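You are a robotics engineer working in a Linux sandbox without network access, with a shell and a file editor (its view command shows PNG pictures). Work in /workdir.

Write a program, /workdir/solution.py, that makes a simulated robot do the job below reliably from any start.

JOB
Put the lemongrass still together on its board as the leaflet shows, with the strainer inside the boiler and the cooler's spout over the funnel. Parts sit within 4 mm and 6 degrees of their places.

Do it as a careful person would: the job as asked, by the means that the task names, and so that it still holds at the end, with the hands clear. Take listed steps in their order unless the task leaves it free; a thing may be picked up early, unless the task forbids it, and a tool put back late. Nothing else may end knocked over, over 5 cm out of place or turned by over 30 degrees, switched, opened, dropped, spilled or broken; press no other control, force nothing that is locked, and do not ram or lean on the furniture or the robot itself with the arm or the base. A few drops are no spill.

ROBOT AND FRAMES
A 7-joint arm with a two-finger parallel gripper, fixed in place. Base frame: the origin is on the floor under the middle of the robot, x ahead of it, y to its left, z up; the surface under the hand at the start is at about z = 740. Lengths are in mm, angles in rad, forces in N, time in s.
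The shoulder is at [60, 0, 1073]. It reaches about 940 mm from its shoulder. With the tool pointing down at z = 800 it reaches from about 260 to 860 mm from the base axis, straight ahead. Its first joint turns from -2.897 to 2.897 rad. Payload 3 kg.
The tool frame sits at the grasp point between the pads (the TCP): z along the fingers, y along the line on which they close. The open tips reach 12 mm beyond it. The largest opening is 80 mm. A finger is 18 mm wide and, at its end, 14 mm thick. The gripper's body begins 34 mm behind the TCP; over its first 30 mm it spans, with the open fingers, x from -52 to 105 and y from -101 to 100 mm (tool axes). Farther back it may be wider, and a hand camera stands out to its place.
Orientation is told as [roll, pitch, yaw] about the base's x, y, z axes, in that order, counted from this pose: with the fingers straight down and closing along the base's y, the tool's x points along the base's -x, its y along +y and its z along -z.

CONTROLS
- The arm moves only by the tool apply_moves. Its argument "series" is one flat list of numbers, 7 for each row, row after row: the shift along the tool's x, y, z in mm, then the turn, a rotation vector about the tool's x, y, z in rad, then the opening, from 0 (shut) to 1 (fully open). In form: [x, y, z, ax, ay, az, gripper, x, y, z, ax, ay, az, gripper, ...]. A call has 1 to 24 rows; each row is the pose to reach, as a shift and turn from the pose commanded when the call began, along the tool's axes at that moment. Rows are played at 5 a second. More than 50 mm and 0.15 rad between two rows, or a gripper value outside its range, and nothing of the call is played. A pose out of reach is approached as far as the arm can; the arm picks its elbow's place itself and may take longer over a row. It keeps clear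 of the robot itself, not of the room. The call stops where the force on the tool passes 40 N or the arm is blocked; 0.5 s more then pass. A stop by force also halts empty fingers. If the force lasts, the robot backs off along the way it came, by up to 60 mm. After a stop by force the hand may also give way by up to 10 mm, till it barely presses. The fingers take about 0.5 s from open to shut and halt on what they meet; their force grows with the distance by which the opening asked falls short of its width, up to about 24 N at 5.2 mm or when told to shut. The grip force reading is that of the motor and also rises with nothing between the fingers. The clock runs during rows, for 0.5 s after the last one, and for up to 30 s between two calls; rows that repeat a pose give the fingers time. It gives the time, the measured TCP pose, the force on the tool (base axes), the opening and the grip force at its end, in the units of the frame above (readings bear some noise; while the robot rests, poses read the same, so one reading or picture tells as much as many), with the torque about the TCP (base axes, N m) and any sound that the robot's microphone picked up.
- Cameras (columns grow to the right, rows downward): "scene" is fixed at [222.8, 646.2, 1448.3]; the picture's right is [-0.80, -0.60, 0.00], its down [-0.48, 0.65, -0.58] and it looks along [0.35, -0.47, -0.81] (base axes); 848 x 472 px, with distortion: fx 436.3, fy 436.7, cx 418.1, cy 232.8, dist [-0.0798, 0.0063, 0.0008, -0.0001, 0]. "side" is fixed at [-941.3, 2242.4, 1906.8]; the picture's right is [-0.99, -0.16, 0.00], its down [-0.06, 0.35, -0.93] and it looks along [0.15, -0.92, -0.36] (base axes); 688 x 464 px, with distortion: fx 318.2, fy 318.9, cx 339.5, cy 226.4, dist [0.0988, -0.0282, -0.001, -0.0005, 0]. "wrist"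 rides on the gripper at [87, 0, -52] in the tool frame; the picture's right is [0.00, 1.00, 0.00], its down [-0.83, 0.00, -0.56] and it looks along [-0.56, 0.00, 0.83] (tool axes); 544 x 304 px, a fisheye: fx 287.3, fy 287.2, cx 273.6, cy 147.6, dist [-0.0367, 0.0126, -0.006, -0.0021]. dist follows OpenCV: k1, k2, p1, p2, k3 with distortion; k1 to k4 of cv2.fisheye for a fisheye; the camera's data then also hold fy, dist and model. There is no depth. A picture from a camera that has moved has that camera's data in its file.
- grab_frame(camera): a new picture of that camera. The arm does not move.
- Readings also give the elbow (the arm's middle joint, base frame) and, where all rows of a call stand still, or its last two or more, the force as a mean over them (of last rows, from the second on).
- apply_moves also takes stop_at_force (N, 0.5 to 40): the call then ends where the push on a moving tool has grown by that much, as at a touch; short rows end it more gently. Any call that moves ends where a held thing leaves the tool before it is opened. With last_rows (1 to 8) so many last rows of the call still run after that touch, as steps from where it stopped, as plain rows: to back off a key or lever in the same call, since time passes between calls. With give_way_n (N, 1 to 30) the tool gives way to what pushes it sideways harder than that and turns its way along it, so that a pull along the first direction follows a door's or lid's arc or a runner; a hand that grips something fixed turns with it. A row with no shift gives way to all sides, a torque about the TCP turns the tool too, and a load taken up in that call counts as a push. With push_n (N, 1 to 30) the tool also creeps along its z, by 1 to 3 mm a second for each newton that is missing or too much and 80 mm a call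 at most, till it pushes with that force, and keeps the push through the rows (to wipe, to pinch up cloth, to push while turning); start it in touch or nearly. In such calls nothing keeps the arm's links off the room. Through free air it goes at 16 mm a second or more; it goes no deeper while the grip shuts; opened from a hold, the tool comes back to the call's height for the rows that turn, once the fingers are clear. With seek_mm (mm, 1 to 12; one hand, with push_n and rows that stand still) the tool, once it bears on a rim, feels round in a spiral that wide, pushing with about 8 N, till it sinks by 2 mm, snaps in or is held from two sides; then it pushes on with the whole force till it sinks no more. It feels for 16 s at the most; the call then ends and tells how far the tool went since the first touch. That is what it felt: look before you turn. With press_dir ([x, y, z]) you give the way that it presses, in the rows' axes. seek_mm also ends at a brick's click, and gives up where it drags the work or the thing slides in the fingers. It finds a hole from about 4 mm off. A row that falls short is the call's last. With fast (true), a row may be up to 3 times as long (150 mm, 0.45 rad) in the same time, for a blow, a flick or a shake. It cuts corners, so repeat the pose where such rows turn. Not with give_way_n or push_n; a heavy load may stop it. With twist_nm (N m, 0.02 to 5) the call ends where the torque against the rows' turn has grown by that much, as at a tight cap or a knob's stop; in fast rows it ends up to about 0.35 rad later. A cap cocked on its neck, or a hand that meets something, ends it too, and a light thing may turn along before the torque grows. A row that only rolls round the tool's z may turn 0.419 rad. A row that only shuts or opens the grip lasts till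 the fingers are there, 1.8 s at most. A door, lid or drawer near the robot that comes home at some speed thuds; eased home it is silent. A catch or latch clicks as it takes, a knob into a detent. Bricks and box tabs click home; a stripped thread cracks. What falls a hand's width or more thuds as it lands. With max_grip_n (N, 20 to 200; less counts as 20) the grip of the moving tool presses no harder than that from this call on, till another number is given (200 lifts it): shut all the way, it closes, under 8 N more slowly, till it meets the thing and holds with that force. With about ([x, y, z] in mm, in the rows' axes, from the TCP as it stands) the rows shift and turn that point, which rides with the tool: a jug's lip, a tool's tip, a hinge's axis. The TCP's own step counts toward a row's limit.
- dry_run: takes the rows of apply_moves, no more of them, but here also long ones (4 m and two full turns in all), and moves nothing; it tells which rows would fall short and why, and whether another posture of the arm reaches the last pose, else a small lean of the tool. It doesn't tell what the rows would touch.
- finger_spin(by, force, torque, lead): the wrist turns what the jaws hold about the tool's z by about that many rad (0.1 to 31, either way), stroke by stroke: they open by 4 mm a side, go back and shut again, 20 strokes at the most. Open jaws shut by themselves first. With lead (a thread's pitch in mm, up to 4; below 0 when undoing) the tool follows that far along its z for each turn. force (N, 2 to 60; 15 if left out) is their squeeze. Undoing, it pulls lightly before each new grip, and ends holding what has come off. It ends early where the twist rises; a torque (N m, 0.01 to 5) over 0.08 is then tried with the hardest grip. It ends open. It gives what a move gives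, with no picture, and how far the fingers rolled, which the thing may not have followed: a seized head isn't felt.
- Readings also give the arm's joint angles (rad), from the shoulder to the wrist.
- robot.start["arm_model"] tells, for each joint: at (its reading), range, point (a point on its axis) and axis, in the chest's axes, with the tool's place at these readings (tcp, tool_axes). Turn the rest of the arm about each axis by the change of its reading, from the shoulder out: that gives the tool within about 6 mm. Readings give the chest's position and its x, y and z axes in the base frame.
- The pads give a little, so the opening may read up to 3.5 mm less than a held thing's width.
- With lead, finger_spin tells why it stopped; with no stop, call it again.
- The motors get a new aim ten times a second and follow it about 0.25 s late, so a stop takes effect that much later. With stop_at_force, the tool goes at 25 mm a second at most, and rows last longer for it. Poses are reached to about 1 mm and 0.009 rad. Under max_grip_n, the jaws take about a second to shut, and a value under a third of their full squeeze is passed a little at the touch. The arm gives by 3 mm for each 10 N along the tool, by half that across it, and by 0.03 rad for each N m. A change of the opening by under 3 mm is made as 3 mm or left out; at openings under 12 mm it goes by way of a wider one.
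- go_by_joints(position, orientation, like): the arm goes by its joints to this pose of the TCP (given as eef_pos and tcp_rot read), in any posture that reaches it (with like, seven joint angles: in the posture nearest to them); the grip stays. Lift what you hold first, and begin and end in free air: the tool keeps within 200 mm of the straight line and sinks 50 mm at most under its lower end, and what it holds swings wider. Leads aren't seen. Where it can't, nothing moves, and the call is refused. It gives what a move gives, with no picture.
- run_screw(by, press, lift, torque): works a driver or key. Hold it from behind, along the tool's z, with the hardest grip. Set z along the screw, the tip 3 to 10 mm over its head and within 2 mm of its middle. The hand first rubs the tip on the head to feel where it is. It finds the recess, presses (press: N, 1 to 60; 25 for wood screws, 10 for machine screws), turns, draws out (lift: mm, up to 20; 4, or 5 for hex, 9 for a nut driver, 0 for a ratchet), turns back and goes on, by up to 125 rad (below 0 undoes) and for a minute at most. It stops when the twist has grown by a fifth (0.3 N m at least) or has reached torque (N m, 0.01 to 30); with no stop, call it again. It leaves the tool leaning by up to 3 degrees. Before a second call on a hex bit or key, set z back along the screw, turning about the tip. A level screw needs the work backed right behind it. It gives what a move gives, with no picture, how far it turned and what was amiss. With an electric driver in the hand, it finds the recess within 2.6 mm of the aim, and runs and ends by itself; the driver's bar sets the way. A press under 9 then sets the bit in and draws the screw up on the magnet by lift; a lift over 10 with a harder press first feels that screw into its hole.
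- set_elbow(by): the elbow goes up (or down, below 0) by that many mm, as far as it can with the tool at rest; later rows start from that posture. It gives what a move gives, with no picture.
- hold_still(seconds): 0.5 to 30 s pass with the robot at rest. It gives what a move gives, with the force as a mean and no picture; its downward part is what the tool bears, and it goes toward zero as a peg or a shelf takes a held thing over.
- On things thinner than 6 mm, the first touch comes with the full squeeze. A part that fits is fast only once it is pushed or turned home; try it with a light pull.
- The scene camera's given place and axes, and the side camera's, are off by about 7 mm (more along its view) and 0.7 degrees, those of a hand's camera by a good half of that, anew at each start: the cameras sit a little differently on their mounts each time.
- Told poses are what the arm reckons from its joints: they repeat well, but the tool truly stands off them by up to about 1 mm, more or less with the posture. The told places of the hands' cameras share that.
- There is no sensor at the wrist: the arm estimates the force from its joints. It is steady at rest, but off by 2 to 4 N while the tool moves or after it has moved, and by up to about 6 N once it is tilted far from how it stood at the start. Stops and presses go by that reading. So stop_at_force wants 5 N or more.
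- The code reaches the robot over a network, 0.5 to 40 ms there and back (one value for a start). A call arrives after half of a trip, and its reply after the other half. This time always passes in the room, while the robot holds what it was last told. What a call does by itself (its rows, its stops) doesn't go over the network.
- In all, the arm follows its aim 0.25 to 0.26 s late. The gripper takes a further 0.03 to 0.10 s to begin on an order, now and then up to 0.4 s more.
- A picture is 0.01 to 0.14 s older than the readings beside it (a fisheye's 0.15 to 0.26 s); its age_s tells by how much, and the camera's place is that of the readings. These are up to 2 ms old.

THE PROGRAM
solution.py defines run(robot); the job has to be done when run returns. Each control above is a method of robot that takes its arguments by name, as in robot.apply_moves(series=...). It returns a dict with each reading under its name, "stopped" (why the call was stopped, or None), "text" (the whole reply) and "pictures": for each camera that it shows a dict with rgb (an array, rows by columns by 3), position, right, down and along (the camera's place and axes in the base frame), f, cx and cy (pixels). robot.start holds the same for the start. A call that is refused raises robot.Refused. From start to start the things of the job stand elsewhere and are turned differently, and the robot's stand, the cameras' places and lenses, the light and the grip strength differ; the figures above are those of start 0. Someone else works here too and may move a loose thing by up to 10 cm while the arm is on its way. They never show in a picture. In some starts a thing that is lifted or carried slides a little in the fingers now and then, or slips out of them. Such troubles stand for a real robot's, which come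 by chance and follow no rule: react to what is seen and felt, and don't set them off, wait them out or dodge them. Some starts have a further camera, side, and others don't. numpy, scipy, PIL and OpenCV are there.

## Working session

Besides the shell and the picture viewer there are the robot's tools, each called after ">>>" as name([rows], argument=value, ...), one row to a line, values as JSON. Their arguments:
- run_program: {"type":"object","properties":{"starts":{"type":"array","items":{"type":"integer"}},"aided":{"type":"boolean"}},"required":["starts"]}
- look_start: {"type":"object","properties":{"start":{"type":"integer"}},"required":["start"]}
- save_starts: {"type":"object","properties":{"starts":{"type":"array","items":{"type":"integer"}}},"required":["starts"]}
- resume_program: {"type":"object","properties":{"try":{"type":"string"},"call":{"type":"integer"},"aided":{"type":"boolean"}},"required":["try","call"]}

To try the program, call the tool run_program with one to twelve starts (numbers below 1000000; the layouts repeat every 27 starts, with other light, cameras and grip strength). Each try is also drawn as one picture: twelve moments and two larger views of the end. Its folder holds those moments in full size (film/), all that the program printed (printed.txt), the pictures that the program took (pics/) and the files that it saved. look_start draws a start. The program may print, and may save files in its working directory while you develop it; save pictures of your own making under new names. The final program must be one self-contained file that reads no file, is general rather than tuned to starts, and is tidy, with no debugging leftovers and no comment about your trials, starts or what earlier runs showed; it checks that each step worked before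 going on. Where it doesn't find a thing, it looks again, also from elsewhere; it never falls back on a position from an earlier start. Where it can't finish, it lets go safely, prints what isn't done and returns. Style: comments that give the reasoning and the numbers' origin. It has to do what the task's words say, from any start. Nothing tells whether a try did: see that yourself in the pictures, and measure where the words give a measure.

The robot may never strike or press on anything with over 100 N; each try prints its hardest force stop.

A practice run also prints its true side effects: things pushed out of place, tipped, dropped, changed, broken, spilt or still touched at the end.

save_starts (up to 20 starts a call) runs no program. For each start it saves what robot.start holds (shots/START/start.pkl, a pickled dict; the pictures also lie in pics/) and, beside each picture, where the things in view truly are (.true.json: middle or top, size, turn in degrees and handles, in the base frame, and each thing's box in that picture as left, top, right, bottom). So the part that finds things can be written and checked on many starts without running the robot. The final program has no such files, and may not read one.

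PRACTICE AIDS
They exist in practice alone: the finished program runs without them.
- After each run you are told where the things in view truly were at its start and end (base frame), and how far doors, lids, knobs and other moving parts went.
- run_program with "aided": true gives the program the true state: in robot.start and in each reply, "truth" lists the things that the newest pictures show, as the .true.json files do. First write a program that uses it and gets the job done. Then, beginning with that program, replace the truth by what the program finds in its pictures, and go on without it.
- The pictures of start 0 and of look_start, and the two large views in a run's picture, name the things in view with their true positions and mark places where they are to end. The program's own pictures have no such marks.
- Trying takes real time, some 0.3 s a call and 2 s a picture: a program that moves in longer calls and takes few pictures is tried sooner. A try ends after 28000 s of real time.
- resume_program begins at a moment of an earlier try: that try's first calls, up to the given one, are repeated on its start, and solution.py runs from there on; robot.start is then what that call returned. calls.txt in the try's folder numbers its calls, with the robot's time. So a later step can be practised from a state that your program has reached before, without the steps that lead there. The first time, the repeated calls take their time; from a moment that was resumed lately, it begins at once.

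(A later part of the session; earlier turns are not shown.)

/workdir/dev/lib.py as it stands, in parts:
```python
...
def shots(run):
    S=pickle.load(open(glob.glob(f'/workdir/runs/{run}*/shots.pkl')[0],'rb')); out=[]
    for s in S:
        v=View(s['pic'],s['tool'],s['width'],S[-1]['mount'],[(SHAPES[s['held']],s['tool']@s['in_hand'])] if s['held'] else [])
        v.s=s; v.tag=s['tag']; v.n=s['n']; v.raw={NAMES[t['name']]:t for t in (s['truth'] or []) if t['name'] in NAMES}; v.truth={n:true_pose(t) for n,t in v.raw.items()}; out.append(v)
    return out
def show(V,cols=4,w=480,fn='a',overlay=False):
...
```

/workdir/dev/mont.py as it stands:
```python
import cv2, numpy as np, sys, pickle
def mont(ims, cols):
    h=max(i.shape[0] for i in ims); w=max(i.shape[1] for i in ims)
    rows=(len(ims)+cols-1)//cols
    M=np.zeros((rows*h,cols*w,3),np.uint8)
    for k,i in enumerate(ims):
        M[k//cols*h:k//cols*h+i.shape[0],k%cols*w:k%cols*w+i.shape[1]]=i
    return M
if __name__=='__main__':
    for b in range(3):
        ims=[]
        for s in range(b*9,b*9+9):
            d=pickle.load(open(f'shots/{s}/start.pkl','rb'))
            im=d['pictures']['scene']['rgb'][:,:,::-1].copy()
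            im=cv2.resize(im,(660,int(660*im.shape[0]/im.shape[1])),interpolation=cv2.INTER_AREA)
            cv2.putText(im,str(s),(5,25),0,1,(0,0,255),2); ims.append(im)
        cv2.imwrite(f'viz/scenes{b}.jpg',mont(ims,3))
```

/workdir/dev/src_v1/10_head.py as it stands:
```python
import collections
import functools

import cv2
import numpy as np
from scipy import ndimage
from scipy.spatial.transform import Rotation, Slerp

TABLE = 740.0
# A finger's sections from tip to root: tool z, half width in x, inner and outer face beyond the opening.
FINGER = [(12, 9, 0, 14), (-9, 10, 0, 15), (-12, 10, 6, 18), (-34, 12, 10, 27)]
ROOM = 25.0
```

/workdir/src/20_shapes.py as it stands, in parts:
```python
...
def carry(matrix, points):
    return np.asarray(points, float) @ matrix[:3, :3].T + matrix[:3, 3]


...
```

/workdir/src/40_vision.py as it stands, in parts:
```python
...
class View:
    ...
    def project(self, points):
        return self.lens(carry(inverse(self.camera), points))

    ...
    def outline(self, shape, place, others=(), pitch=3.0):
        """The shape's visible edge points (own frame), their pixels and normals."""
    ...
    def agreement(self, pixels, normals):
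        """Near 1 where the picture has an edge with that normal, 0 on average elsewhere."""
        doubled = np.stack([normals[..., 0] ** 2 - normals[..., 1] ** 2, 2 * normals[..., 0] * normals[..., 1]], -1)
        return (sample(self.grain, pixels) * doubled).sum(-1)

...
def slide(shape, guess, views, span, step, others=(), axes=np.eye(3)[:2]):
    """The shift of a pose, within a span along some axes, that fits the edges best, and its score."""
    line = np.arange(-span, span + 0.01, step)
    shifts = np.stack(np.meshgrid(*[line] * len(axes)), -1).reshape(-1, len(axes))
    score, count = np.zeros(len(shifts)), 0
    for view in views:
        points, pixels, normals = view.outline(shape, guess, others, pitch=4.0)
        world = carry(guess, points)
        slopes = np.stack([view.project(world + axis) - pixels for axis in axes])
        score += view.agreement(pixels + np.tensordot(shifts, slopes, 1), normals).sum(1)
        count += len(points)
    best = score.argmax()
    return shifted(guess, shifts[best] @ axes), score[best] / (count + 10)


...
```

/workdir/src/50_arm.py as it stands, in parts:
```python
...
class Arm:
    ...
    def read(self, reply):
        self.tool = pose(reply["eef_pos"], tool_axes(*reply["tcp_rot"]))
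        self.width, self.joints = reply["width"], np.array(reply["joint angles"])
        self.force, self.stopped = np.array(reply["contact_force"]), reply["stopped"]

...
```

```bash
cd /workdir && cut -c1-170 runs/013_start0/log.txt | grep -v "stopped in row .*: force" | head -100; grep -B6 -A12 TROUBLE runs/013_start21/log.txt | cut -c1-190; head -3 runs/013_start21/log.txt; tail -1 runs/013_start21/log.txt
```

```text
      unwind 15 (-0.3 -0.7 -0.7 2.4 -0.4 1.3 0.4) (-1.0 -0.5 -0.1 2.4 -0.1 1.2 0.1) None
      unwind 23 (-0.0 -0.6 0.5 2.4 0.3 1.2 -0.2) (0.5 -0.5 0.1 2.4 0.0 1.2 -0.0) None
survey 38 cpu 24 mount (-1.4 5.3 0.6) (-0.4 -0.1 0.3) leaf err (-6.1 9.1 -0.0) yaw 2.9 tilt 0/0 cool err (-0.9 1.6 0.3) yaw 0.2 tilt 0/0 ther err (-2.2 0.5 2.5) tilt 0/0 
lamp call 38 t 73.6 cost 3.5 lean 0 pitch 0 width 50
   locate 42 lamp True 0.80 moved (0.8 0.1 0.0) err (0.8 1.4 0.2) tilt 0/0
   locate 44 lamp True 0.80 moved (0.2 0.5 0.0) err (1.0 1.9 0.2) tilt 0/0
   locate 48 lamp True 0.61 moved (0.8 0.9 0.0) err (0.8 0.7 0.2) tilt 0/0
   hand 50 True 0.75 slid (-0.3 0.3 -0.2) (-0.2 -0.6 -0.0) err (1.6 1.1 0.5) tilt 1/0 w 48.6
   hand 53 True 0.78 slid (-0.0 0.2 -0.3) (0.1 0.0 0.0) err (0.6 0.6 0.8) tilt 1/1 w 48.6
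   locate 53 board True 0.53 moved (1.3 0.1 -0.0) err (1.1 1.1 -0.0) yaw 0.4 tilt 0/0
   lower 0.7
   locate 60 lamp True 0.86 moved (-0.2 -0.1 0.0) err (0.8 1.2 -0.0) tilt 0/0
   rel (-84.7 -0.7 18.0) yaw 42
stand call 60 t 143.0 cost 1.8 lean 0 pitch 0 width 3
   locate 62 stand True 0.56 moved (0.4 0.9 0.0) err (0.2 1.8 -0.1) tilt 0/0
   locate 64 stand True 0.53 moved (-0.2 -0.1 0.0) err (0.0 1.7 -0.1) tilt 0/0
   locate 68 stand True 0.49 moved (0.7 1.7 0.0) err (-0.3 1.4 -0.1) tilt 0/0
   hand 70 True 0.68 slid (0.2 0.1 -0.7) (0.0 -0.3 -0.0) err (-0.6 2.2 0.5) tilt 0/0 w 4.2
   hand 72 True 0.65 slid (0.1 0.3 0.6) (0.0 -0.0 0.0) err (-0.7 2.0 0.9) tilt 0/1 w 4.2
   locate 72 board True 0.50 moved (-0.7 0.4 -0.0) err (0.5 1.4 -0.0) yaw 0.5 tilt 0/0
   lower 0.1
   locate 79 stand True 0.55 moved (0.6 -0.6 0.0) err (-0.1 2.0 -0.0) tilt 0/0
   rel (-83.3 -1.1 18.0) yaw 55
boiler call 79 t 173.3 cost 1.5 lean 0 pitch 0 width 55
   locate 82 boiler True 0.73 moved (-0.5 -0.3 -0.0) err (-0.8 1.3 0.0) tilt 0/0
   locate 84 boiler True 0.74 moved (-0.2 0.0 0.0) err (-1.0 1.3 0.0) tilt 0/0
   locate 88 boiler True 0.70 moved (-0.2 0.3 0.0) err (-1.2 0.6 0.0) tilt 0/0
   hand 90 True 0.71 slid (0.9 -0.0 0.2) (0.1 0.4 -0.0) err (-0.6 0.5 0.4) tilt 0/0 w 55.4
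   hand 93 True 0.68 slid (0.1 -0.2 -0.3) (0.1 0.2 -0.0) err (-0.7 0.1 0.5) tilt 0/1 w 55.4
   locate 93 stand True 0.39 moved (-0.2 -1.0 0.0) err (-0.3 1.0 -0.0) tilt 0/0
   lower 0.3
   locate 100 boiler True 0.69 moved (-0.3 -0.1 0.0) err (-0.6 0.9 -0.0) tilt 0/0
   rel (-83.3 -1.1 59.0) yaw -3
strainer call 100 t 205.9 cost 2.3 lean 0 pitch 0 width 12
      unwind 103 (-0.1 -0.6 0.6 2.4 0.3 1.2 -0.3) (0.4 -0.5 0.1 2.4 0.0 1.2 -0.0) None
   locate 105 strainer True 0.72 moved (0.8 0.1 -0.0) err (1.0 1.1 0.4) tilt 0/0
   locate 107 strainer True 0.67 moved (-0.1 -0.1 -0.0) err (0.9 1.0 0.4) tilt 0/0
   locate 111 strainer True 0.52 moved (0.6 0.9 -0.0) err (0.6 0.9 0.4) tilt 0/1
   hand 113 True 0.51 slid (-0.4 -0.6 -0.1) (0.5 -0.4 0.0) err (1.0 0.3 0.8) tilt 1/1 w 11.5
   hand 116 True 0.66 slid (0.4 -0.0 -0.2) (0.2 0.2 0.0) err (1.0 0.9 0.2) tilt 0/0 w 11.5
   locate 116 boiler True 0.65 moved (1.2 0.5 -0.0) err (0.6 1.4 -0.0) tilt 0/0
   lower 0.4
   locate 123 strainer True 0.71 moved (0.3 -0.1 -0.0) err (0.9 1.4 -0.0) tilt 0/0
   rel (-83.3 -1.1 99.0) yaw 58
dome call 123 t 247.1 cost 1.5 lean 0 pitch 0 width 24
   locate 126 dome True 0.67 moved (-0.3 -0.3 -0.0) err (-0.3 0.7 -0.0) tilt 0/0
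   locate 128 dome True 0.60 moved (-0.3 -0.4 -0.0) err (-0.6 0.3 -0.0) tilt 0/0
   locate 132 dome True 0.65 moved (-0.1 0.2 -0.0) err (-0.7 0.5 -0.0) tilt 0/0
   hand 134 True 0.70 slid (0.1 -0.1 0.4) (0.0 -0.2 0.0) err (-0.5 0.5 -0.4) tilt 0/0 w 24.2
   hand 138 True 0.69 slid (0.2 -0.0 -0.2) (-0.0 -0.1 0.0) err (-0.5 0.7 -0.0) tilt 0/0 w 24.2
   locate 138 boiler True 0.56 moved (-0.8 -0.5 0.0) err (-0.2 0.9 -0.0) tilt 0/0
   lower -0.0
   locate 145 dome True 0.72 moved (-0.6 0.4 -0.0) err (-0.8 1.3 -0.0) tilt 0/0
   rel (-83.3 -1.1 121.0) yaw -164
bottle call 145 t 285.8 cost 3.7 lean 20 pitch 20 width 19
      unwind 148 (-0.2 -0.6 0.6 2.4 0.4 1.3 -0.3) (0.4 -0.5 0.1 2.4 0.0 1.2 -0.0) None
   locate 151 bottle True 0.70 moved (-0.4 -0.3 -0.0) err (-0.9 0.3 0.2) tilt 0/0
   locate 153 bottle True 0.71 moved (-0.5 -0.4 -0.0) err (-1.4 -0.1 0.2) tilt 0/0
   locate 157 bottle True 0.71 moved (-0.4 0.1 -0.0) err (-1.8 0.0 0.2) tilt 0/1
   hand 159 True 0.81 slid (-0.4 0.2 0.4) (0.0 -0.4 -0.0) err (-2.6 1.0 0.7) tilt 0/1 w 18.6
   hand 164 True 0.70 slid (-0.3 0.4 -0.3) (0.2 -0.0 -0.1) err (-1.0 2.2 0.1) tilt 0/0 w 18.6
   locate 164 board True 0.44 moved (-1.9 0.0 -0.0) err (-1.5 1.5 -0.0) yaw 0.5 tilt 0/0
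   lower 0.2
   locate 171 bottle True 0.69 moved (1.2 -1.8 0.0) err (-0.8 0.8 -0.0) tilt 0/0
   rel (113.0 0.2 18.0) yaw 41
funnel call 171 t 331.8 cost 1.1 lean 0 pitch 0 width 40
   locate 174 funnel True 0.79 moved (1.2 -0.5 -0.0) err (0.2 0.9 -0.0) tilt 0/0
   locate 176 funnel True 0.78 moved (-0.0 0.6 -0.0) err (0.2 1.5 -0.0) tilt 0/0
   locate 180 funnel True 0.61 moved (0.6 -0.3 0.0) err (0.7 0.3 -0.0) tilt 0/1
   hand 182 True 0.68 slid (0.3 -0.3 0.5) (0.8 -0.1 0.0) err (0.1 0.5 0.5) tilt 1/1 w 39.8
   hand 187 True 0.81 slid (-0.3 0.3 -0.3) (0.3 0.0 0.0) err (0.8 1.6 -0.3) tilt 0/0 w 39.8
   locate 187 bottle True 0.75 moved (0.9 0.5 0.0) err (0.1 1.3 -0.0) tilt 0/0
   lower 0.0
   locate 194 funnel True 0.85 moved (-0.3 -0.2 0.0) err (-0.2 1.1 -0.0) tilt 0/0
   rel (113.0 0.2 61.0) yaw 62
      unwind 196 (1.2 -0.7 -0.8 2.4 -0.5 1.3 0.4) (0.6 -0.5 -0.3 2.4 -0.1 1.2 0.1) None
   study 207 cooler 0.74 err (-1.1 1.1 0.0) yaw 0.3 tilt 0/0
cooler call 207 t 400.2 cost 0.3 lean 0 pitch 0 width 54
   locate 210 cooler True 0.75 moved (1.0 0.7 0.0) err (-0.1 1.8 0.0) yaw -0.3 tilt 0/0
   locate 212 cooler True 0.75 moved (-0.1 0.2 0.0) err (-0.2 2.0 0.0) yaw 0.7 tilt 0/0
   locate 216 cooler True 0.52 moved (0.4 1.0 -0.0) err (1.3 1.6 -0.0) yaw 0.1 tilt 0/0
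   hand 218 True 0.78 slid (1.0 -0.0 -0.4) (0.2 -0.0 -0.1) err (-0.1 1.1 0.3) yaw 0.2 tilt 0/0 w 54.1
   hand 222 False 0.28 slid (0.0 0.0 0.0) (0.0 0.0 0.0) err (-0.1 -1.1 0.6) yaw 0.4 tilt 0/0 w 54.1
   locate 222 board True 0.54 moved (0.7 -0.5 -0.0) err (-0.7 0.9 -0.0) yaw 0.5 tilt 0/0
   hand 225 True 0.36 slid (0.2 -0.2 9.8) (-0.1 0.1 0.3) err (-0.5 -1.0 -8.4) yaw 0.0 tilt 0/0 w 54.1
   lower 5.6
   locate 227 board True 0.59 moved (-0.1 -0.2 -0.0) err (-0.8 0.7 -0.0) yaw 0.5 tilt 0/0
   lower -5.0
   locate 234 cooler True 0.72 moved (0.0 0.9 0.0) err (-0.8 0.9 -0.0) yaw 0.4 tilt 0/0
   rel (39.6 0.9 100.0) yaw 0
   study 245 pipe 0.58 err (-0.3 2.1 0.3) yaw -0.5 tilt 0/0
pipe call 245 t 477.6 cost 1.8 lean 10 pitch 10 width 11
   locate 248 pipe True 0.46 moved (-0.5 -1.4 -0.0) err (-0.8 0.6 0.3) yaw -0.6 tilt 0/0
   locate 250 pipe True 0.49 moved (-0.2 0.3 0.0) err (-1.0 1.0 0.3) yaw -0.6 tilt 0/0
   locate 254 pipe True 0.50 moved (-0.9 -0.3 -0.0) err (-1.9 0.7 0.3) yaw 0.4 tilt 0/0
   hand 256 False 0.21 slid (0.0 0.0 0.0) (0.0 0.0 0.0) err (-2.1 0.6 0.1) yaw 0.3 tilt 0/0 w 11.2
   hand 259 True 0.45 slid (-0.8 -0.0 4.8) (0.1 0.4 0.3) err (-1.4 0.5 -4.6) yaw -0.1 tilt 0/0 w 11.2
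   locate 259 dome True 0.43 moved (0.6 -0.3 0.0) err (-0.2 1.0 -0.0) tilt 0/0
   locate 259 cooler True 0.79 moved (0.2 -0.1 0.0) err (-0.5 0.8 -0.0) yaw 0.5 tilt 0/0
   lower -4.1
   lower 0.5
   locate 150 dome True 0.66 moved (0.6 0.5 -0.0) err (0.7 0.6 0.0) tilt 0/0
   rel (-85.0 1.0 121.0) yaw -135
bottle call 150 t 277.5 cost 3.7 lean 20 pitch 20 width 19
   locate 154 bottle True 0.71 moved (-0.4 0.7 -0.0) err (-0.7 0.3 0.3) tilt 0/0
   locate 156 bottle True 0.74 moved (3.5 0.0 -0.0) err (-53.2 -4.6 0.3) tilt 0/0
TROUBLE 159 the fingers missed the bottle (359.4 -49.0 795.9)
   seek 173 bottle 0.74 err (0.9 -0.5 0.0) tilt 0/0
bottle call 173 t 330.2 cost 6.2 lean 10 pitch 10 width 19
   locate 175 bottle True 0.81 moved (-0.4 1.0 -0.0) err (0.6 0.4 -0.0) tilt 0/0
   locate 177 bottle True 0.79 moved (-0.2 0.0 -0.0) err (0.4 0.4 -0.0) tilt 0/0
   locate 181 bottle True 0.73 moved (1.0 0.9 0.0) err (1.4 1.3 -0.0) tilt 0/0
   hand 183 True 0.71 slid (0.3 0.3 -0.1) (-0.1 -0.2 0.0) err (0.9 1.1 0.1) tilt 0/0 w 18.2
   hand 187 True 0.53 slid (0.6 -0.3 -0.1) (0.4 0.2 -0.1) err (1.0 1.3 0.0) tilt 0/0 w 18.2
   locate 187 board True 0.42 moved (-0.8 1.3 0.0) err (0.8 0.9 0.0) yaw 0.1 tilt 0/0
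      call 190 t 363.7 stopped in row 10: force F [-0.2, -0.6, 1.5] w 18.2
   lower -0.5
   locate 194 bottle True 0.73 moved (0.4 -0.4 0.0) err (0.4 0.6 0.0) tilt 0/0
   rel (112.0 1.0 18.0) yaw 30
      unwind 6 (0.8 -0.6 0.6 2.4 0.3 1.2 -0.3) (1.4 -0.5 0.1 2.4 0.1 1.2 -0.0) None
      unwind 14 (0.5 -0.6 -0.5 2.4 -0.3 1.2 0.2) (-0.0 -0.5 -0.0 2.4 -0.0 1.2 0.0) None
      unwind 22 (-0.5 -0.6 -0.5 2.4 -0.2 1.2 0.2) (-1.0 -0.5 -0.1 2.4 -0.0 1.2 0.0) None
end 10 t 581.4 cpu 72
```

```bash
cd /workdir && python3 - <<'E'
s=open('src/40_vision.py').read()
s=s.replace('''        points, pixels, normals = view.outline(shape, guess, others, pitch=4.0)
        world = carry(guess, points)
        slopes = np.stack([view.project(world + axis) - pixels for axis in axes])
        score += view.agreement(pixels + np.tensordot(shifts, slopes, 1), normals).sum(1)
''','''        points, _, normals = view.outline(shape, guess, others, pitch=4.0)
        score += view.agreement(view.project(carry(guess, points) + (shifts @ axes)[:, None]), normals).sum(1)
''')
open('src/40_vision.py','w').write(s)
E
cd dev; python3 -c "
from lib import *
V=shots('013_start0'); show([v for v in V if v.n in (216,218,222,254,256,259)]+[v for v in V if v.tag=='thermometer'][2:5],cols=3,w=640,overlay=True)"; tail -22 ../runs/013_start0/log.txt | cut -c1-150
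```

```text
   locate 248 pipe True 0.46 moved (-0.5 -1.4 -0.0) err (-0.8 0.6 0.3) yaw -0.6 tilt 0/0
   locate 250 pipe True 0.49 moved (-0.2 0.3 0.0) err (-1.0 1.0 0.3) yaw -0.6 tilt 0/0
   locate 254 pipe True 0.50 moved (-0.9 -0.3 -0.0) err (-1.9 0.7 0.3) yaw 0.4 tilt 0/0
   hand 256 False 0.21 slid (0.0 0.0 0.0) (0.0 0.0 0.0) err (-2.1 0.6 0.1) yaw 0.3 tilt 0/0 w 11.2
   hand 259 True 0.45 slid (-0.8 -0.0 4.8) (0.1 0.4 0.3) err (-1.4 0.5 -4.6) yaw -0.1 tilt 0/0 w 11.2
   locate 259 dome True 0.43 moved (0.6 -0.3 0.0) err (-0.2 1.0 -0.0) tilt 0/0
   locate 259 cooler True 0.79 moved (0.2 -0.1 0.0) err (-0.5 0.8 -0.0) yaw 0.5 tilt 0/0
   lower -4.1
   locate 266 pipe True 0.63 moved (0.5 0.6 0.0) err (-0.6 0.7 -0.0) yaw -0.2 tilt 0/0
   rel (-21.6 1.0 189.0) yaw 1
thermometer call 266 t 504.9 cost 8.1 lean 30 pitch 30 width 36
   locate 268 thermometer True 0.86 moved (1.8 -0.2 -0.0) err (-0.4 0.3 2.5) tilt 0/0
   locate 270 thermometer True 0.87 moved (0.1 0.0 -0.0) err (-0.4 0.3 2.5) tilt 0/0
   locate 274 thermometer True 0.48 moved (0.1 0.2 -0.0) err (0.8 0.6 2.5) tilt 0/0
   hand 276 True 0.58 slid (-0.9 0.1 1.0) (0.1 -0.2 0.0) err (0.3 0.3 1.8) tilt 0/0 w 34.7
   hand 281 True 0.79 slid (-1.4 0.1 0.1) (-0.2 -0.4 -0.1) err (-1.3 0.9 0.3) tilt 0/1 w 34.7
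   locate 281 pipe True 0.43 moved (-0.1 -0.1 0.0) err (-0.8 0.5 -0.0) yaw -0.3 tilt 0/0
      call 284 t 533.2 stopped in row 10: force F [0.1, 1.7, -0.2] w 34.7
   lower 0.2
   locate 288 thermometer True 0.82 moved (0.8 0.2 0.0) err (-0.1 0.3 -0.0) tilt 0/0
   rel (-62.4 1.0 235.0) yaw -102
end 10 t 545.4 cpu 72
```

View /workdir/viz/a.jpg

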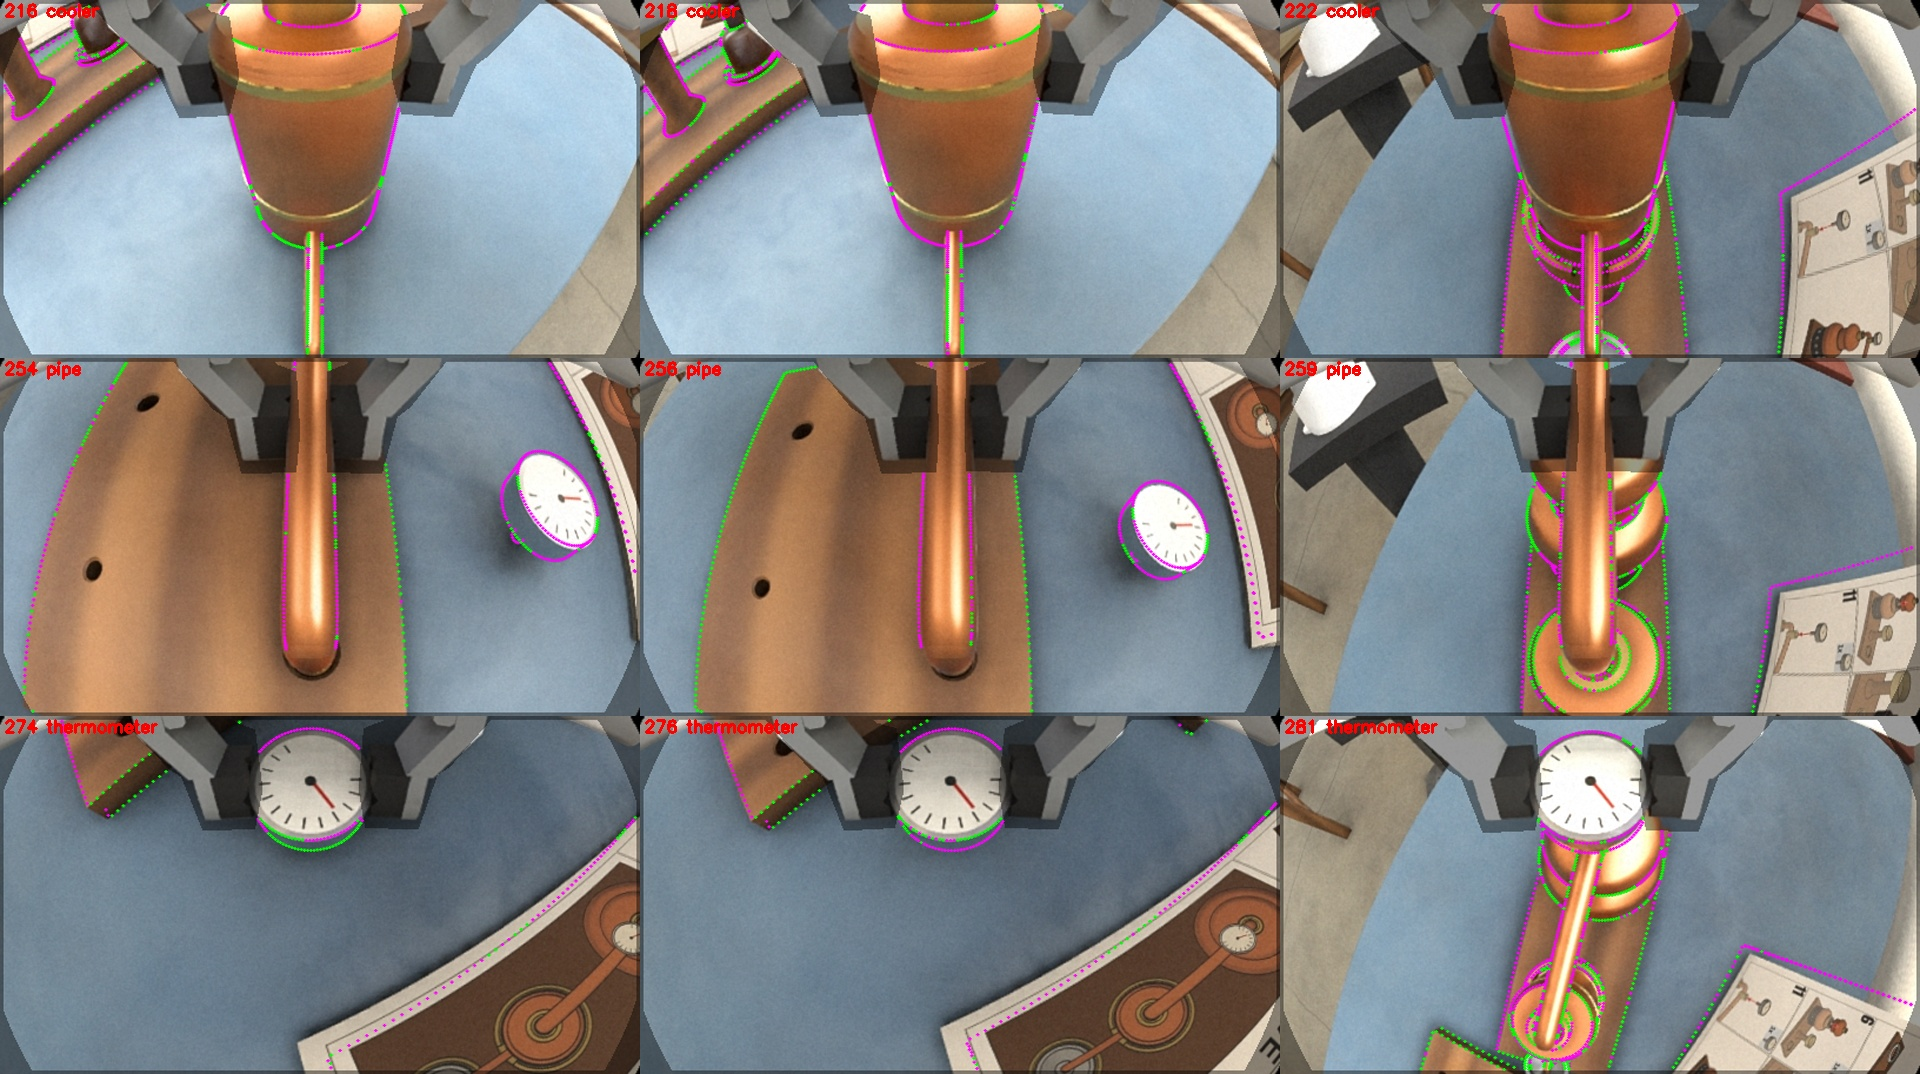

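```bash
cd /workdir && wc -l src/*.py dev/*.py && cat src/10_head.py src/20_shapes.py src/30_parts.py
```

```text
    19 src/10_head.py
   215 src/20_shapes.py
    85 src/30_parts.py
   178 src/40_vision.py
   166 src/45_find.py
   183 src/50_arm.py
   151 src/60_plan.py
   234 src/70_scene.py
   208 src/80_job.py
    54 dev/base.py
    12 dev/cache_surveys.py
    32 dev/calib_sift.py
    19 dev/cam.py
    36 dev/colours.py
    10 dev/crops.py
    89 dev/explore1.py
    87 dev/explore2.py
    34 dev/layouts.py
    51 dev/lib.py
    54 dev/measure.py
    17 dev/mont.py
    21 dev/mosaic.py
    31 dev/side.py
    11 dev/slides.py
    59 dev/t_aided.py
    25 dev/t_arm.py
     7 dev/t_az.py
     7 dev/t_leaf.py
    10 dev/t_like.py
    20 dev/t_plan.py
    20 dev/t_prop.py
    67 dev/t_run.py
     7 dev/t_table.py
    35 dev/t_ver.py
    16 dev/why.py
  2270 total
"""Put the lemongrass still together on its board.

The wrist camera finds every thing by fitting its known shape to the edges in a few pictures.
Each part is taken, carried low over the table, lined up with its seat in one picture that
shows both, and lowered until it bears.  Whatever has moved or fallen is sought and taken anew.
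"""

import collections
import functools
import itertools

import cv2
import numpy as np
from scipy import ndimage
from scipy.spatial.transform import Rotation, Slerp

TABLE = 740.0  # height of the table's top
# A finger's sections from tip to root: tool z, half width in x, inner and outer face beyond the opening.
FINGER = [(12, 9, 0, 14), (-9, 10, 0, 15), (-12, 10, 6, 18), (-34, 12, 10, 27)]

# ----------------------------------------------------------------------------
# Geometry.  A pose is a 4 x 4 matrix; lengths are in mm.
# ----------------------------------------------------------------------------

UP = np.array([0.0, 0.0, 1.0])


def unit(v):
    return v / (np.linalg.norm(v, axis=-1, keepdims=True) + 1e-12)


def dot(first, second):
    return (first * second).sum(-1)


def turn(vector):
    return Rotation.from_rotvec(vector).as_matrix()


def about(axis, angle):
    """The turn (or a stack of turns) about the x, y or z axis."""
    return turn(np.multiply.outer(angle, np.eye(3)[axis]))


def pose(position=(0, 0, 0), axes=np.eye(3)):
    matrix = np.zeros(np.broadcast_shapes(np.shape(position)[:-1], np.shape(axes)[:-2]) + (4, 4))
    matrix[..., :3, :3], matrix[..., :3, 3], matrix[..., 3, 3] = axes, position, 1.0
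    return matrix


def upright(x, y, z, yaw=0.0):
    return pose((x, y, z), about(2, yaw))


def inverse(matrix):
    return pose(-matrix[:3, :3].T @ matrix[:3, 3], matrix[:3, :3].T)


def carry(matrix, points):
    return np.asarray(points, float) @ matrix[:3, :3].T + matrix[:3, 3]


def shifted(matrix, shift):
    return pose(matrix[..., :3, 3] + shift, matrix[..., :3, :3])


def apart(first, second):
    """Distance and angle between poses."""
    trace = (first[..., :3, :3] * second[..., :3, :3]).sum((-2, -1))
    return np.linalg.norm(first[..., :3, 3] - second[..., :3, 3], axis=-1), np.arccos(np.clip((trace - 1) / 2, -1, 1))


def heading(matrix):
    return np.arctan2(matrix[1, 0], matrix[0, 0])


def lean(matrix):
    return np.arccos(np.clip(matrix[..., 2, 2], -1, 1))


def wrap(angle):
    return (angle + np.pi) % (2 * np.pi) - np.pi


def to_segments(points, starts, ends):
    """Distance from each point to the nearest of some line segments."""
    along = ends - starts
    offset = points[..., None, :] - starts
    share = np.clip((offset * along).sum(-1) / (along * along).sum(-1), 0, 1)
    return np.linalg.norm(offset - share[..., None] * along, axis=-1).min(-1)


# Each solid tells how far points are from it (negative inside) and which
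# edges, as points with their directions, an eye at some place could see.

class Turned:
    """A solid of revolution; its outline (radius, height) runs up the outside."""

    CELL, BORDER = 0.5, 12.0
    CREASE = np.radians(42)  # gentler bends are shaded smoothly and show no line

    def __init__(self, outline, at=0.0):
        self.outline = np.array(outline, float)
        self.at = np.array([at, 0.0, 0.0])
        self.step = np.roll(self.outline, -1, 0) - self.outline
        self.normal = unit(self.step[:, ::-1] * [1, -1])
        before = np.roll(self.step, 1, 0)
        self.bend = wrap(np.arctan2(*self.step.T[::-1]) - np.arctan2(*before.T[::-1]))
        self.low = np.array([0.0, self.outline[:, 1].min() - self.BORDER])
        self.high = self.outline.max(0) + self.BORDER
        grid = np.stack(np.meshgrid(*(np.arange(a, b + 1, self.CELL) for a, b in zip(self.low, self.high)),
                                    indexing="ij"), -1)
        walls = (self.outline[:, 0] > 0) | (self.step[:, 0] != 0)
        starts, ends = self.outline[walls], (self.outline + self.step)[walls]
        r, z = grid[..., :1], grid[..., 1:] + 1e-6
        crossing = starts[:, 0] + (z - starts[:, 1]) * (ends - starts)[:, 0] / ((ends - starts)[:, 1] + 1e-9)
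        inside = (((starts[:, 1] > z) != (ends[:, 1] > z)) & (r < crossing)).sum(-1) % 2
        self.table = to_segments(grid, starts, ends) * (1 - 2 * inside)

    def distance(self, points):
        local = points - self.at
        flat = np.stack([np.hypot(local[..., 0], local[..., 1]), local[..., 2]], -1)
        near = np.clip(flat, self.low, self.high)
        cell = np.rint((near - self.low) / self.CELL).astype(int)
        return np.hypot(*np.moveaxis(flat - near, -1, 0)) + self.table[cell[..., 0], cell[..., 1]]

    def edges(self, eye, spacing):
        x, y, height = eye - self.at
        away, bearing = np.hypot(x, y) + 1e-6, np.arctan2(y, x)
        points, directions = [], []
        for k, (r, z) in enumerate(self.outline):
            if r > 0:  # the circle through this corner: a crease, or part of the silhouette
                angle = bearing + np.linspace(0, 2 * np.pi, max(10, int(2 * np.pi * r / spacing)), endpoint=False)
                sight = np.stack([away * np.cos(angle - bearing) - r, np.full(len(angle), height - z)], -1)
                faces = sight @ self.normal[[k - 1, k]].T > 0
                shown = faces.any(1) if abs(self.bend[k]) > self.CREASE else faces[:, 0] != faces[:, 1]
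                angle = angle[shown if self.bend[k] > 0 else shown & faces.all(1)]
                points.append(np.stack([r * np.cos(angle), r * np.sin(angle), np.full(len(angle), z)], -1))
                directions.append(np.stack([-np.sin(angle), np.cos(angle), 0 * angle], -1))
            out, up = self.normal[k]
            grazing = (out * r + up * (z - height)) / (out * away) if out > 0.05 else 2
            if abs(grazing) < 1:  # the two lines along which the eye grazes this wall
                count = max(1, int(np.linalg.norm(self.step[k]) / spacing))
                line = self.outline[k] + (np.arange(count)[:, None] + 0.5) / count * self.step[k]
                for angle in bearing + np.arccos(grazing) * np.array([-1, 1]):
                    axes = np.array([[np.cos(angle), np.sin(angle), 0], UP])
                    points.append(line @ axes)
                    directions.append(np.tile(unit(self.step[k]) @ axes, (count, 1)))
        return np.vstack(points) + self.at, np.vstack(directions)


class Tube:
    """A round bar along a line of points (x, z) in the part's middle plane."""

    def __init__(self, line, radius):
        self.line, self.radius = np.insert(np.array(line, float), 1, 0.0, axis=1), radius

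    def distance(self, points):
        return to_segments(points, self.line[:-1], self.line[1:]) - self.radius

    def edges(self, eye, spacing):
        middles, directions = along_lines(self.line[:-1], self.line[1:], spacing)
        side = self.radius * unit(np.cross(directions, middles - eye))
        return np.vstack([middles + side, middles - side]), np.vstack([directions, directions])


class Slab:
    """A box of the given size about a pose."""

    def __init__(self, size, place):
        self.half, self.place = np.array(size) / 2, place

    def distance(self, points):
        beyond = np.abs(carry(inverse(self.place), points)) - self.half
        return np.linalg.norm(np.maximum(beyond, 0), axis=-1) + np.minimum(beyond.max(-1), 0)

    def edges(self, eye, spacing):
        top = self.half * [[-1, -1, 1], [1, -1, 1], [1, 1, 1], [-1, 1, 1]]
        corners = carry(self.place, np.vstack([top, top * [1, 1, -1]]))
        return along_lines(corners, corners[[1, 2, 3, 0, 5, 6, 7, 4]], 2 * spacing)


def along_lines(starts, ends, spacing):
    points, directions = [], []
    for start, end in zip(starts, ends):
        count = max(1, int(np.linalg.norm(end - start) / spacing))
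        points.append(start + (np.arange(count)[:, None] + 0.5) / count * (end - start))
        directions.append(np.tile(unit(end - start), (count, 1)))
    return np.vstack(points), np.vstack(directions)


class Shape:
    """Solids in a thing's own frame, whose origin is at its foot."""

    def __init__(self, *solids):
        self.solids = solids
        eyes = 500 * np.array([[1, 0, 0], [-1, 0, 0], [0, 1, 0], [0, -1, 0], [0.1, 0, 1], [0.1, 0, -1]])
        self.skin = np.vstack([solid.edges(eye, 8.0)[0] for solid in solids for eye in eyes])
        self.middle = (self.skin.min(0) + self.skin.max(0)) / 2
        self.radius = np.linalg.norm(self.skin - self.middle, axis=1).max()

    def distance(self, points):
        return np.min([solid.distance(points) for solid in self.solids], axis=0)

    def hides(self, points, eye, slack=0.5):
        """Which of the points this shape hides from the eye (all in its own frame)."""
        way = unit(eye - points)
        nearest = ((self.middle - points) * way).sum(1)
        passes = np.linalg.norm(points + nearest[:, None] * way - self.middle, axis=1) < self.radius
        gone = np.maximum(1.5, nearest - self.radius)
        end = np.minimum(nearest + self.radius, np.linalg.norm(eye - points, axis=1))
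        hidden = np.zeros(len(points), bool)
        active = np.flatnonzero(passes & (gone < end))
        while len(active):  # each ray strides on by the room that it has
            room = self.distance(points[active] + gone[active, None] * way[active])
            hidden[active] = room < -slack
            gone[active] += np.maximum(room, 1.5)
            active = active[~hidden[active] & (gone[active] < end[active])]
        return hidden

    def edges(self, eye, spacing):
        points, directions = (np.vstack(part) for part in zip(*(s.edges(eye, spacing) for s in self.solids)))
        shown = ~self.hides(points, eye)
        return points[shown], directions[shown]


class Beyond:
    """All that lies behind a pose's x-y plane: the table under its top, or a wall."""

    middle, radius = np.zeros(3), np.inf

    @staticmethod
    def distance(points):
        return points[..., 2]

# ----------------------------------------------------------------------------
# The kit.  Outlines are (radius, height), measured on the parts from pictures.
# ----------------------------------------------------------------------------

HEARTH, PILLAR, COASTER = -85.0, 40.0, 112.0  # along the board: steel ring, cooler's cup, brass ring
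LEG, SOCKET = 62.5, -40.7                     # along the pipe: its legs, the thermometer's socket

SHAPES = {
    "board": Shape(
        Slab((300, 130, 18), pose((0, 0, 9))),
        Turned([(27, 18), (43.5, 18), (42.4, 24), (27, 24)], HEARTH),
        Turned([(0, 18), (22, 18), (14, 28), (14, 95), (32.4, 95), (32.5, 117.6), (29.4, 117.6), (28.2, 116.2),
                (28.2, 99.5), (0, 99.5)], PILLAR),
        Turned([(21.5, 18), (25, 18), (25, 23), (21.5, 23)], COASTER)),
    "lamp": Shape(Turned([(0, 0), (24.7, 0), (24.8, 20.3), (19, 23.6), (9, 23.6), (9, 28.5), (3, 28.5), (3, 35), (0, 35)])),
    "stand": Shape(Turned([(45, 0), (48, 0), (48, 48), (45, 48)])),
    "boiler": Shape(Turned([(0, 0), (40.8, 0), (52.3, 11.5), (56, 27.8), (51.3, 43.3), (45, 50), (30, 57.6), (34, 57.6),
                            (34, 61.6), (27.6, 61.6), (27.5, 80), (24.5, 80), (24.5, 3), (0, 3)])),
    "strainer": Shape(Turned([(0, 0), (20, 0), (22.5, 3), (22.5, 39.5), (27, 39.5), (27, 42), (6, 42), (6, 62),
                              (0, 62)])),
    "dome": Shape(Turned([(0, 0), (33, 0), (32.6, 19), (38.5, 26.8), (41.2, 38), (37.4, 48.5), (26.4, 56.5), (12, 62.8),
                          (12, 82), (8.5, 82), (6.7, 80), (6.7, 66), (0, 66)])),
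    "bottle": Shape(Turned([(0, 0), (19.5, 0), (19.5, 32.7), (17, 37.6), (14, 39.7), (9.3, 40.7), (9.5, 58), (6.4, 58),
                            (5.5, 56.5), (5.5, 30), (0, 30)])),
    "funnel": Shape(Turned([(0, 0), (3.6, 0), (3.6, 13), (20, 28), (20, 37), (16.8, 37), (16.8, 28), (6.5, 18),
                            (0, 18)])),
    "cooler": Shape(Turned([(0, 0), (26.8, 0), (26.8, 84), (24, 88.5), (12, 88.5), (12, 103), (8.5, 103), (6.8, 101),
                            (6.8, 88), (0, 88)]),
                    Tube([(26, 13), (68, 11), (72, 5)], 2.5)),
    "pipe": Shape(Tube([(-LEG, 3), (-LEG, 31), (-60, 36.5), (-54, 39), (54, 33), (60, 30.5), (LEG, 25), (LEG, 3)], 5.7),
                  Turned([(0, 33.5), (8, 33.5), (8, 58), (5, 58), (3.8, 56.5), (3.8, 44), (0, 44)], SOCKET)),
    "thermometer": Shape(Turned([(0, 0), (2.6, 0), (2.6, 20), (18, 20), (18, 32), (0, 32)])),
    "block": Shape(Slab((190, 130, 17), pose((0, 0, 8.5)))),
    "leaflet": Shape(Slab((420, 297, 2), pose((0, -29, 133), turn([np.radians(63), 0, 0])))),
}


def hold(height, width, worse=0.0, x=0.0, y=0.0, tilt=0.0):
    """Where the fingers may take a part: a short round band's frame, its width, and what it costs extra."""
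    return pose((x, y, height), about(1, tilt)), width, worse


# on: what the part rests on.  seat: where its foot is in that thing's frame.
# rise: how far above its seat it is clear of all that it enters, with some 12 mm to spare.
# round: whether any turn about its axis is as good.
Part = collections.namedtuple("Part", "on seat rise round holds")
PARTS = {  # in the leaflet's order
    "lamp": Part("board", (HEARTH, 0, 18), 20, True, [hold(15, 49.5)]),
    "stand": Part("board", (HEARTH, 0, 18), 48, True, [hold(40, 3, y=46.5), hold(40, 3, y=-46.5)]),
    "boiler": Part("stand", (0, 0, 41), 22, True, [hold(72, 55)]),
    "strainer": Part("boiler", (0, 0, 40), 53, True, [hold(53, 12), hold(25, 45, 2)]),
    "dome": Part("boiler", (0, 0, 62), 53, True, [hold(73.5, 24), hold(10, 65.5, 2)]),
    "bottle": Part("board", (COASTER, 0, 18), 20, True, [hold(52, 19), hold(26, 39, 2)]),
    "funnel": Part("bottle", (0, 0, 43), 28, True, [hold(33, 40), hold(6, 7.2, 2)]),
    "cooler": Part("board", (PILLAR, 0, 100), 30, False, [hold(74, 53.6), hold(96.5, 24, 2), hold(50, 53.6, 2)]),
    "pipe": Part("dome", (LEG, 0, 68), 27, False, [hold(36, 11.4, tilt=np.pi / 2), hold(52, 16, 2, x=SOCKET)]),
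    "thermometer": Part("pipe", (SOCKET, 0, 46), 25, True, [hold(26, 36), hold(9, 5.2, 2)]),
}
# The part that has to come off before this one can go in or out.
UNDER = {"lamp": "stand", "stand": "boiler", "boiler": "strainer", "strainer": "dome", "dome": "pipe",
         "bottle": "funnel", "funnel": "cooler", "cooler": "pipe", "pipe": "thermometer"}


def is_round(name):
    return name in PARTS and PARTS[name].round


def supports(name):
    return ("dome", "cooler") if name == "pipe" else (PARTS[name].on,)


def seat_of(name, at):
    """Where a part belongs, given where the things under it are."""
    part = PARTS[name]
    if name == "pipe":  # its legs share out whatever the two necks are off
        dome, cooler = carry(at["dome"], (0, 0, part.seat[2])), carry(at["cooler"], (0, 0, 89))
        return upright(*(dome + cooler) / 2, np.arctan2(*(cooler - dome)[1::-1]))
    return upright(*carry(at[part.on], part.seat), heading(at["board"]))


def misfit(name, place, goal):
    """Distance and angle between two poses of a part, leaving aside a round part's spin."""
    distance, angle = apart(place, goal)
    return distance, lean(inverse(goal) @ place) if is_round(name) else angle
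```

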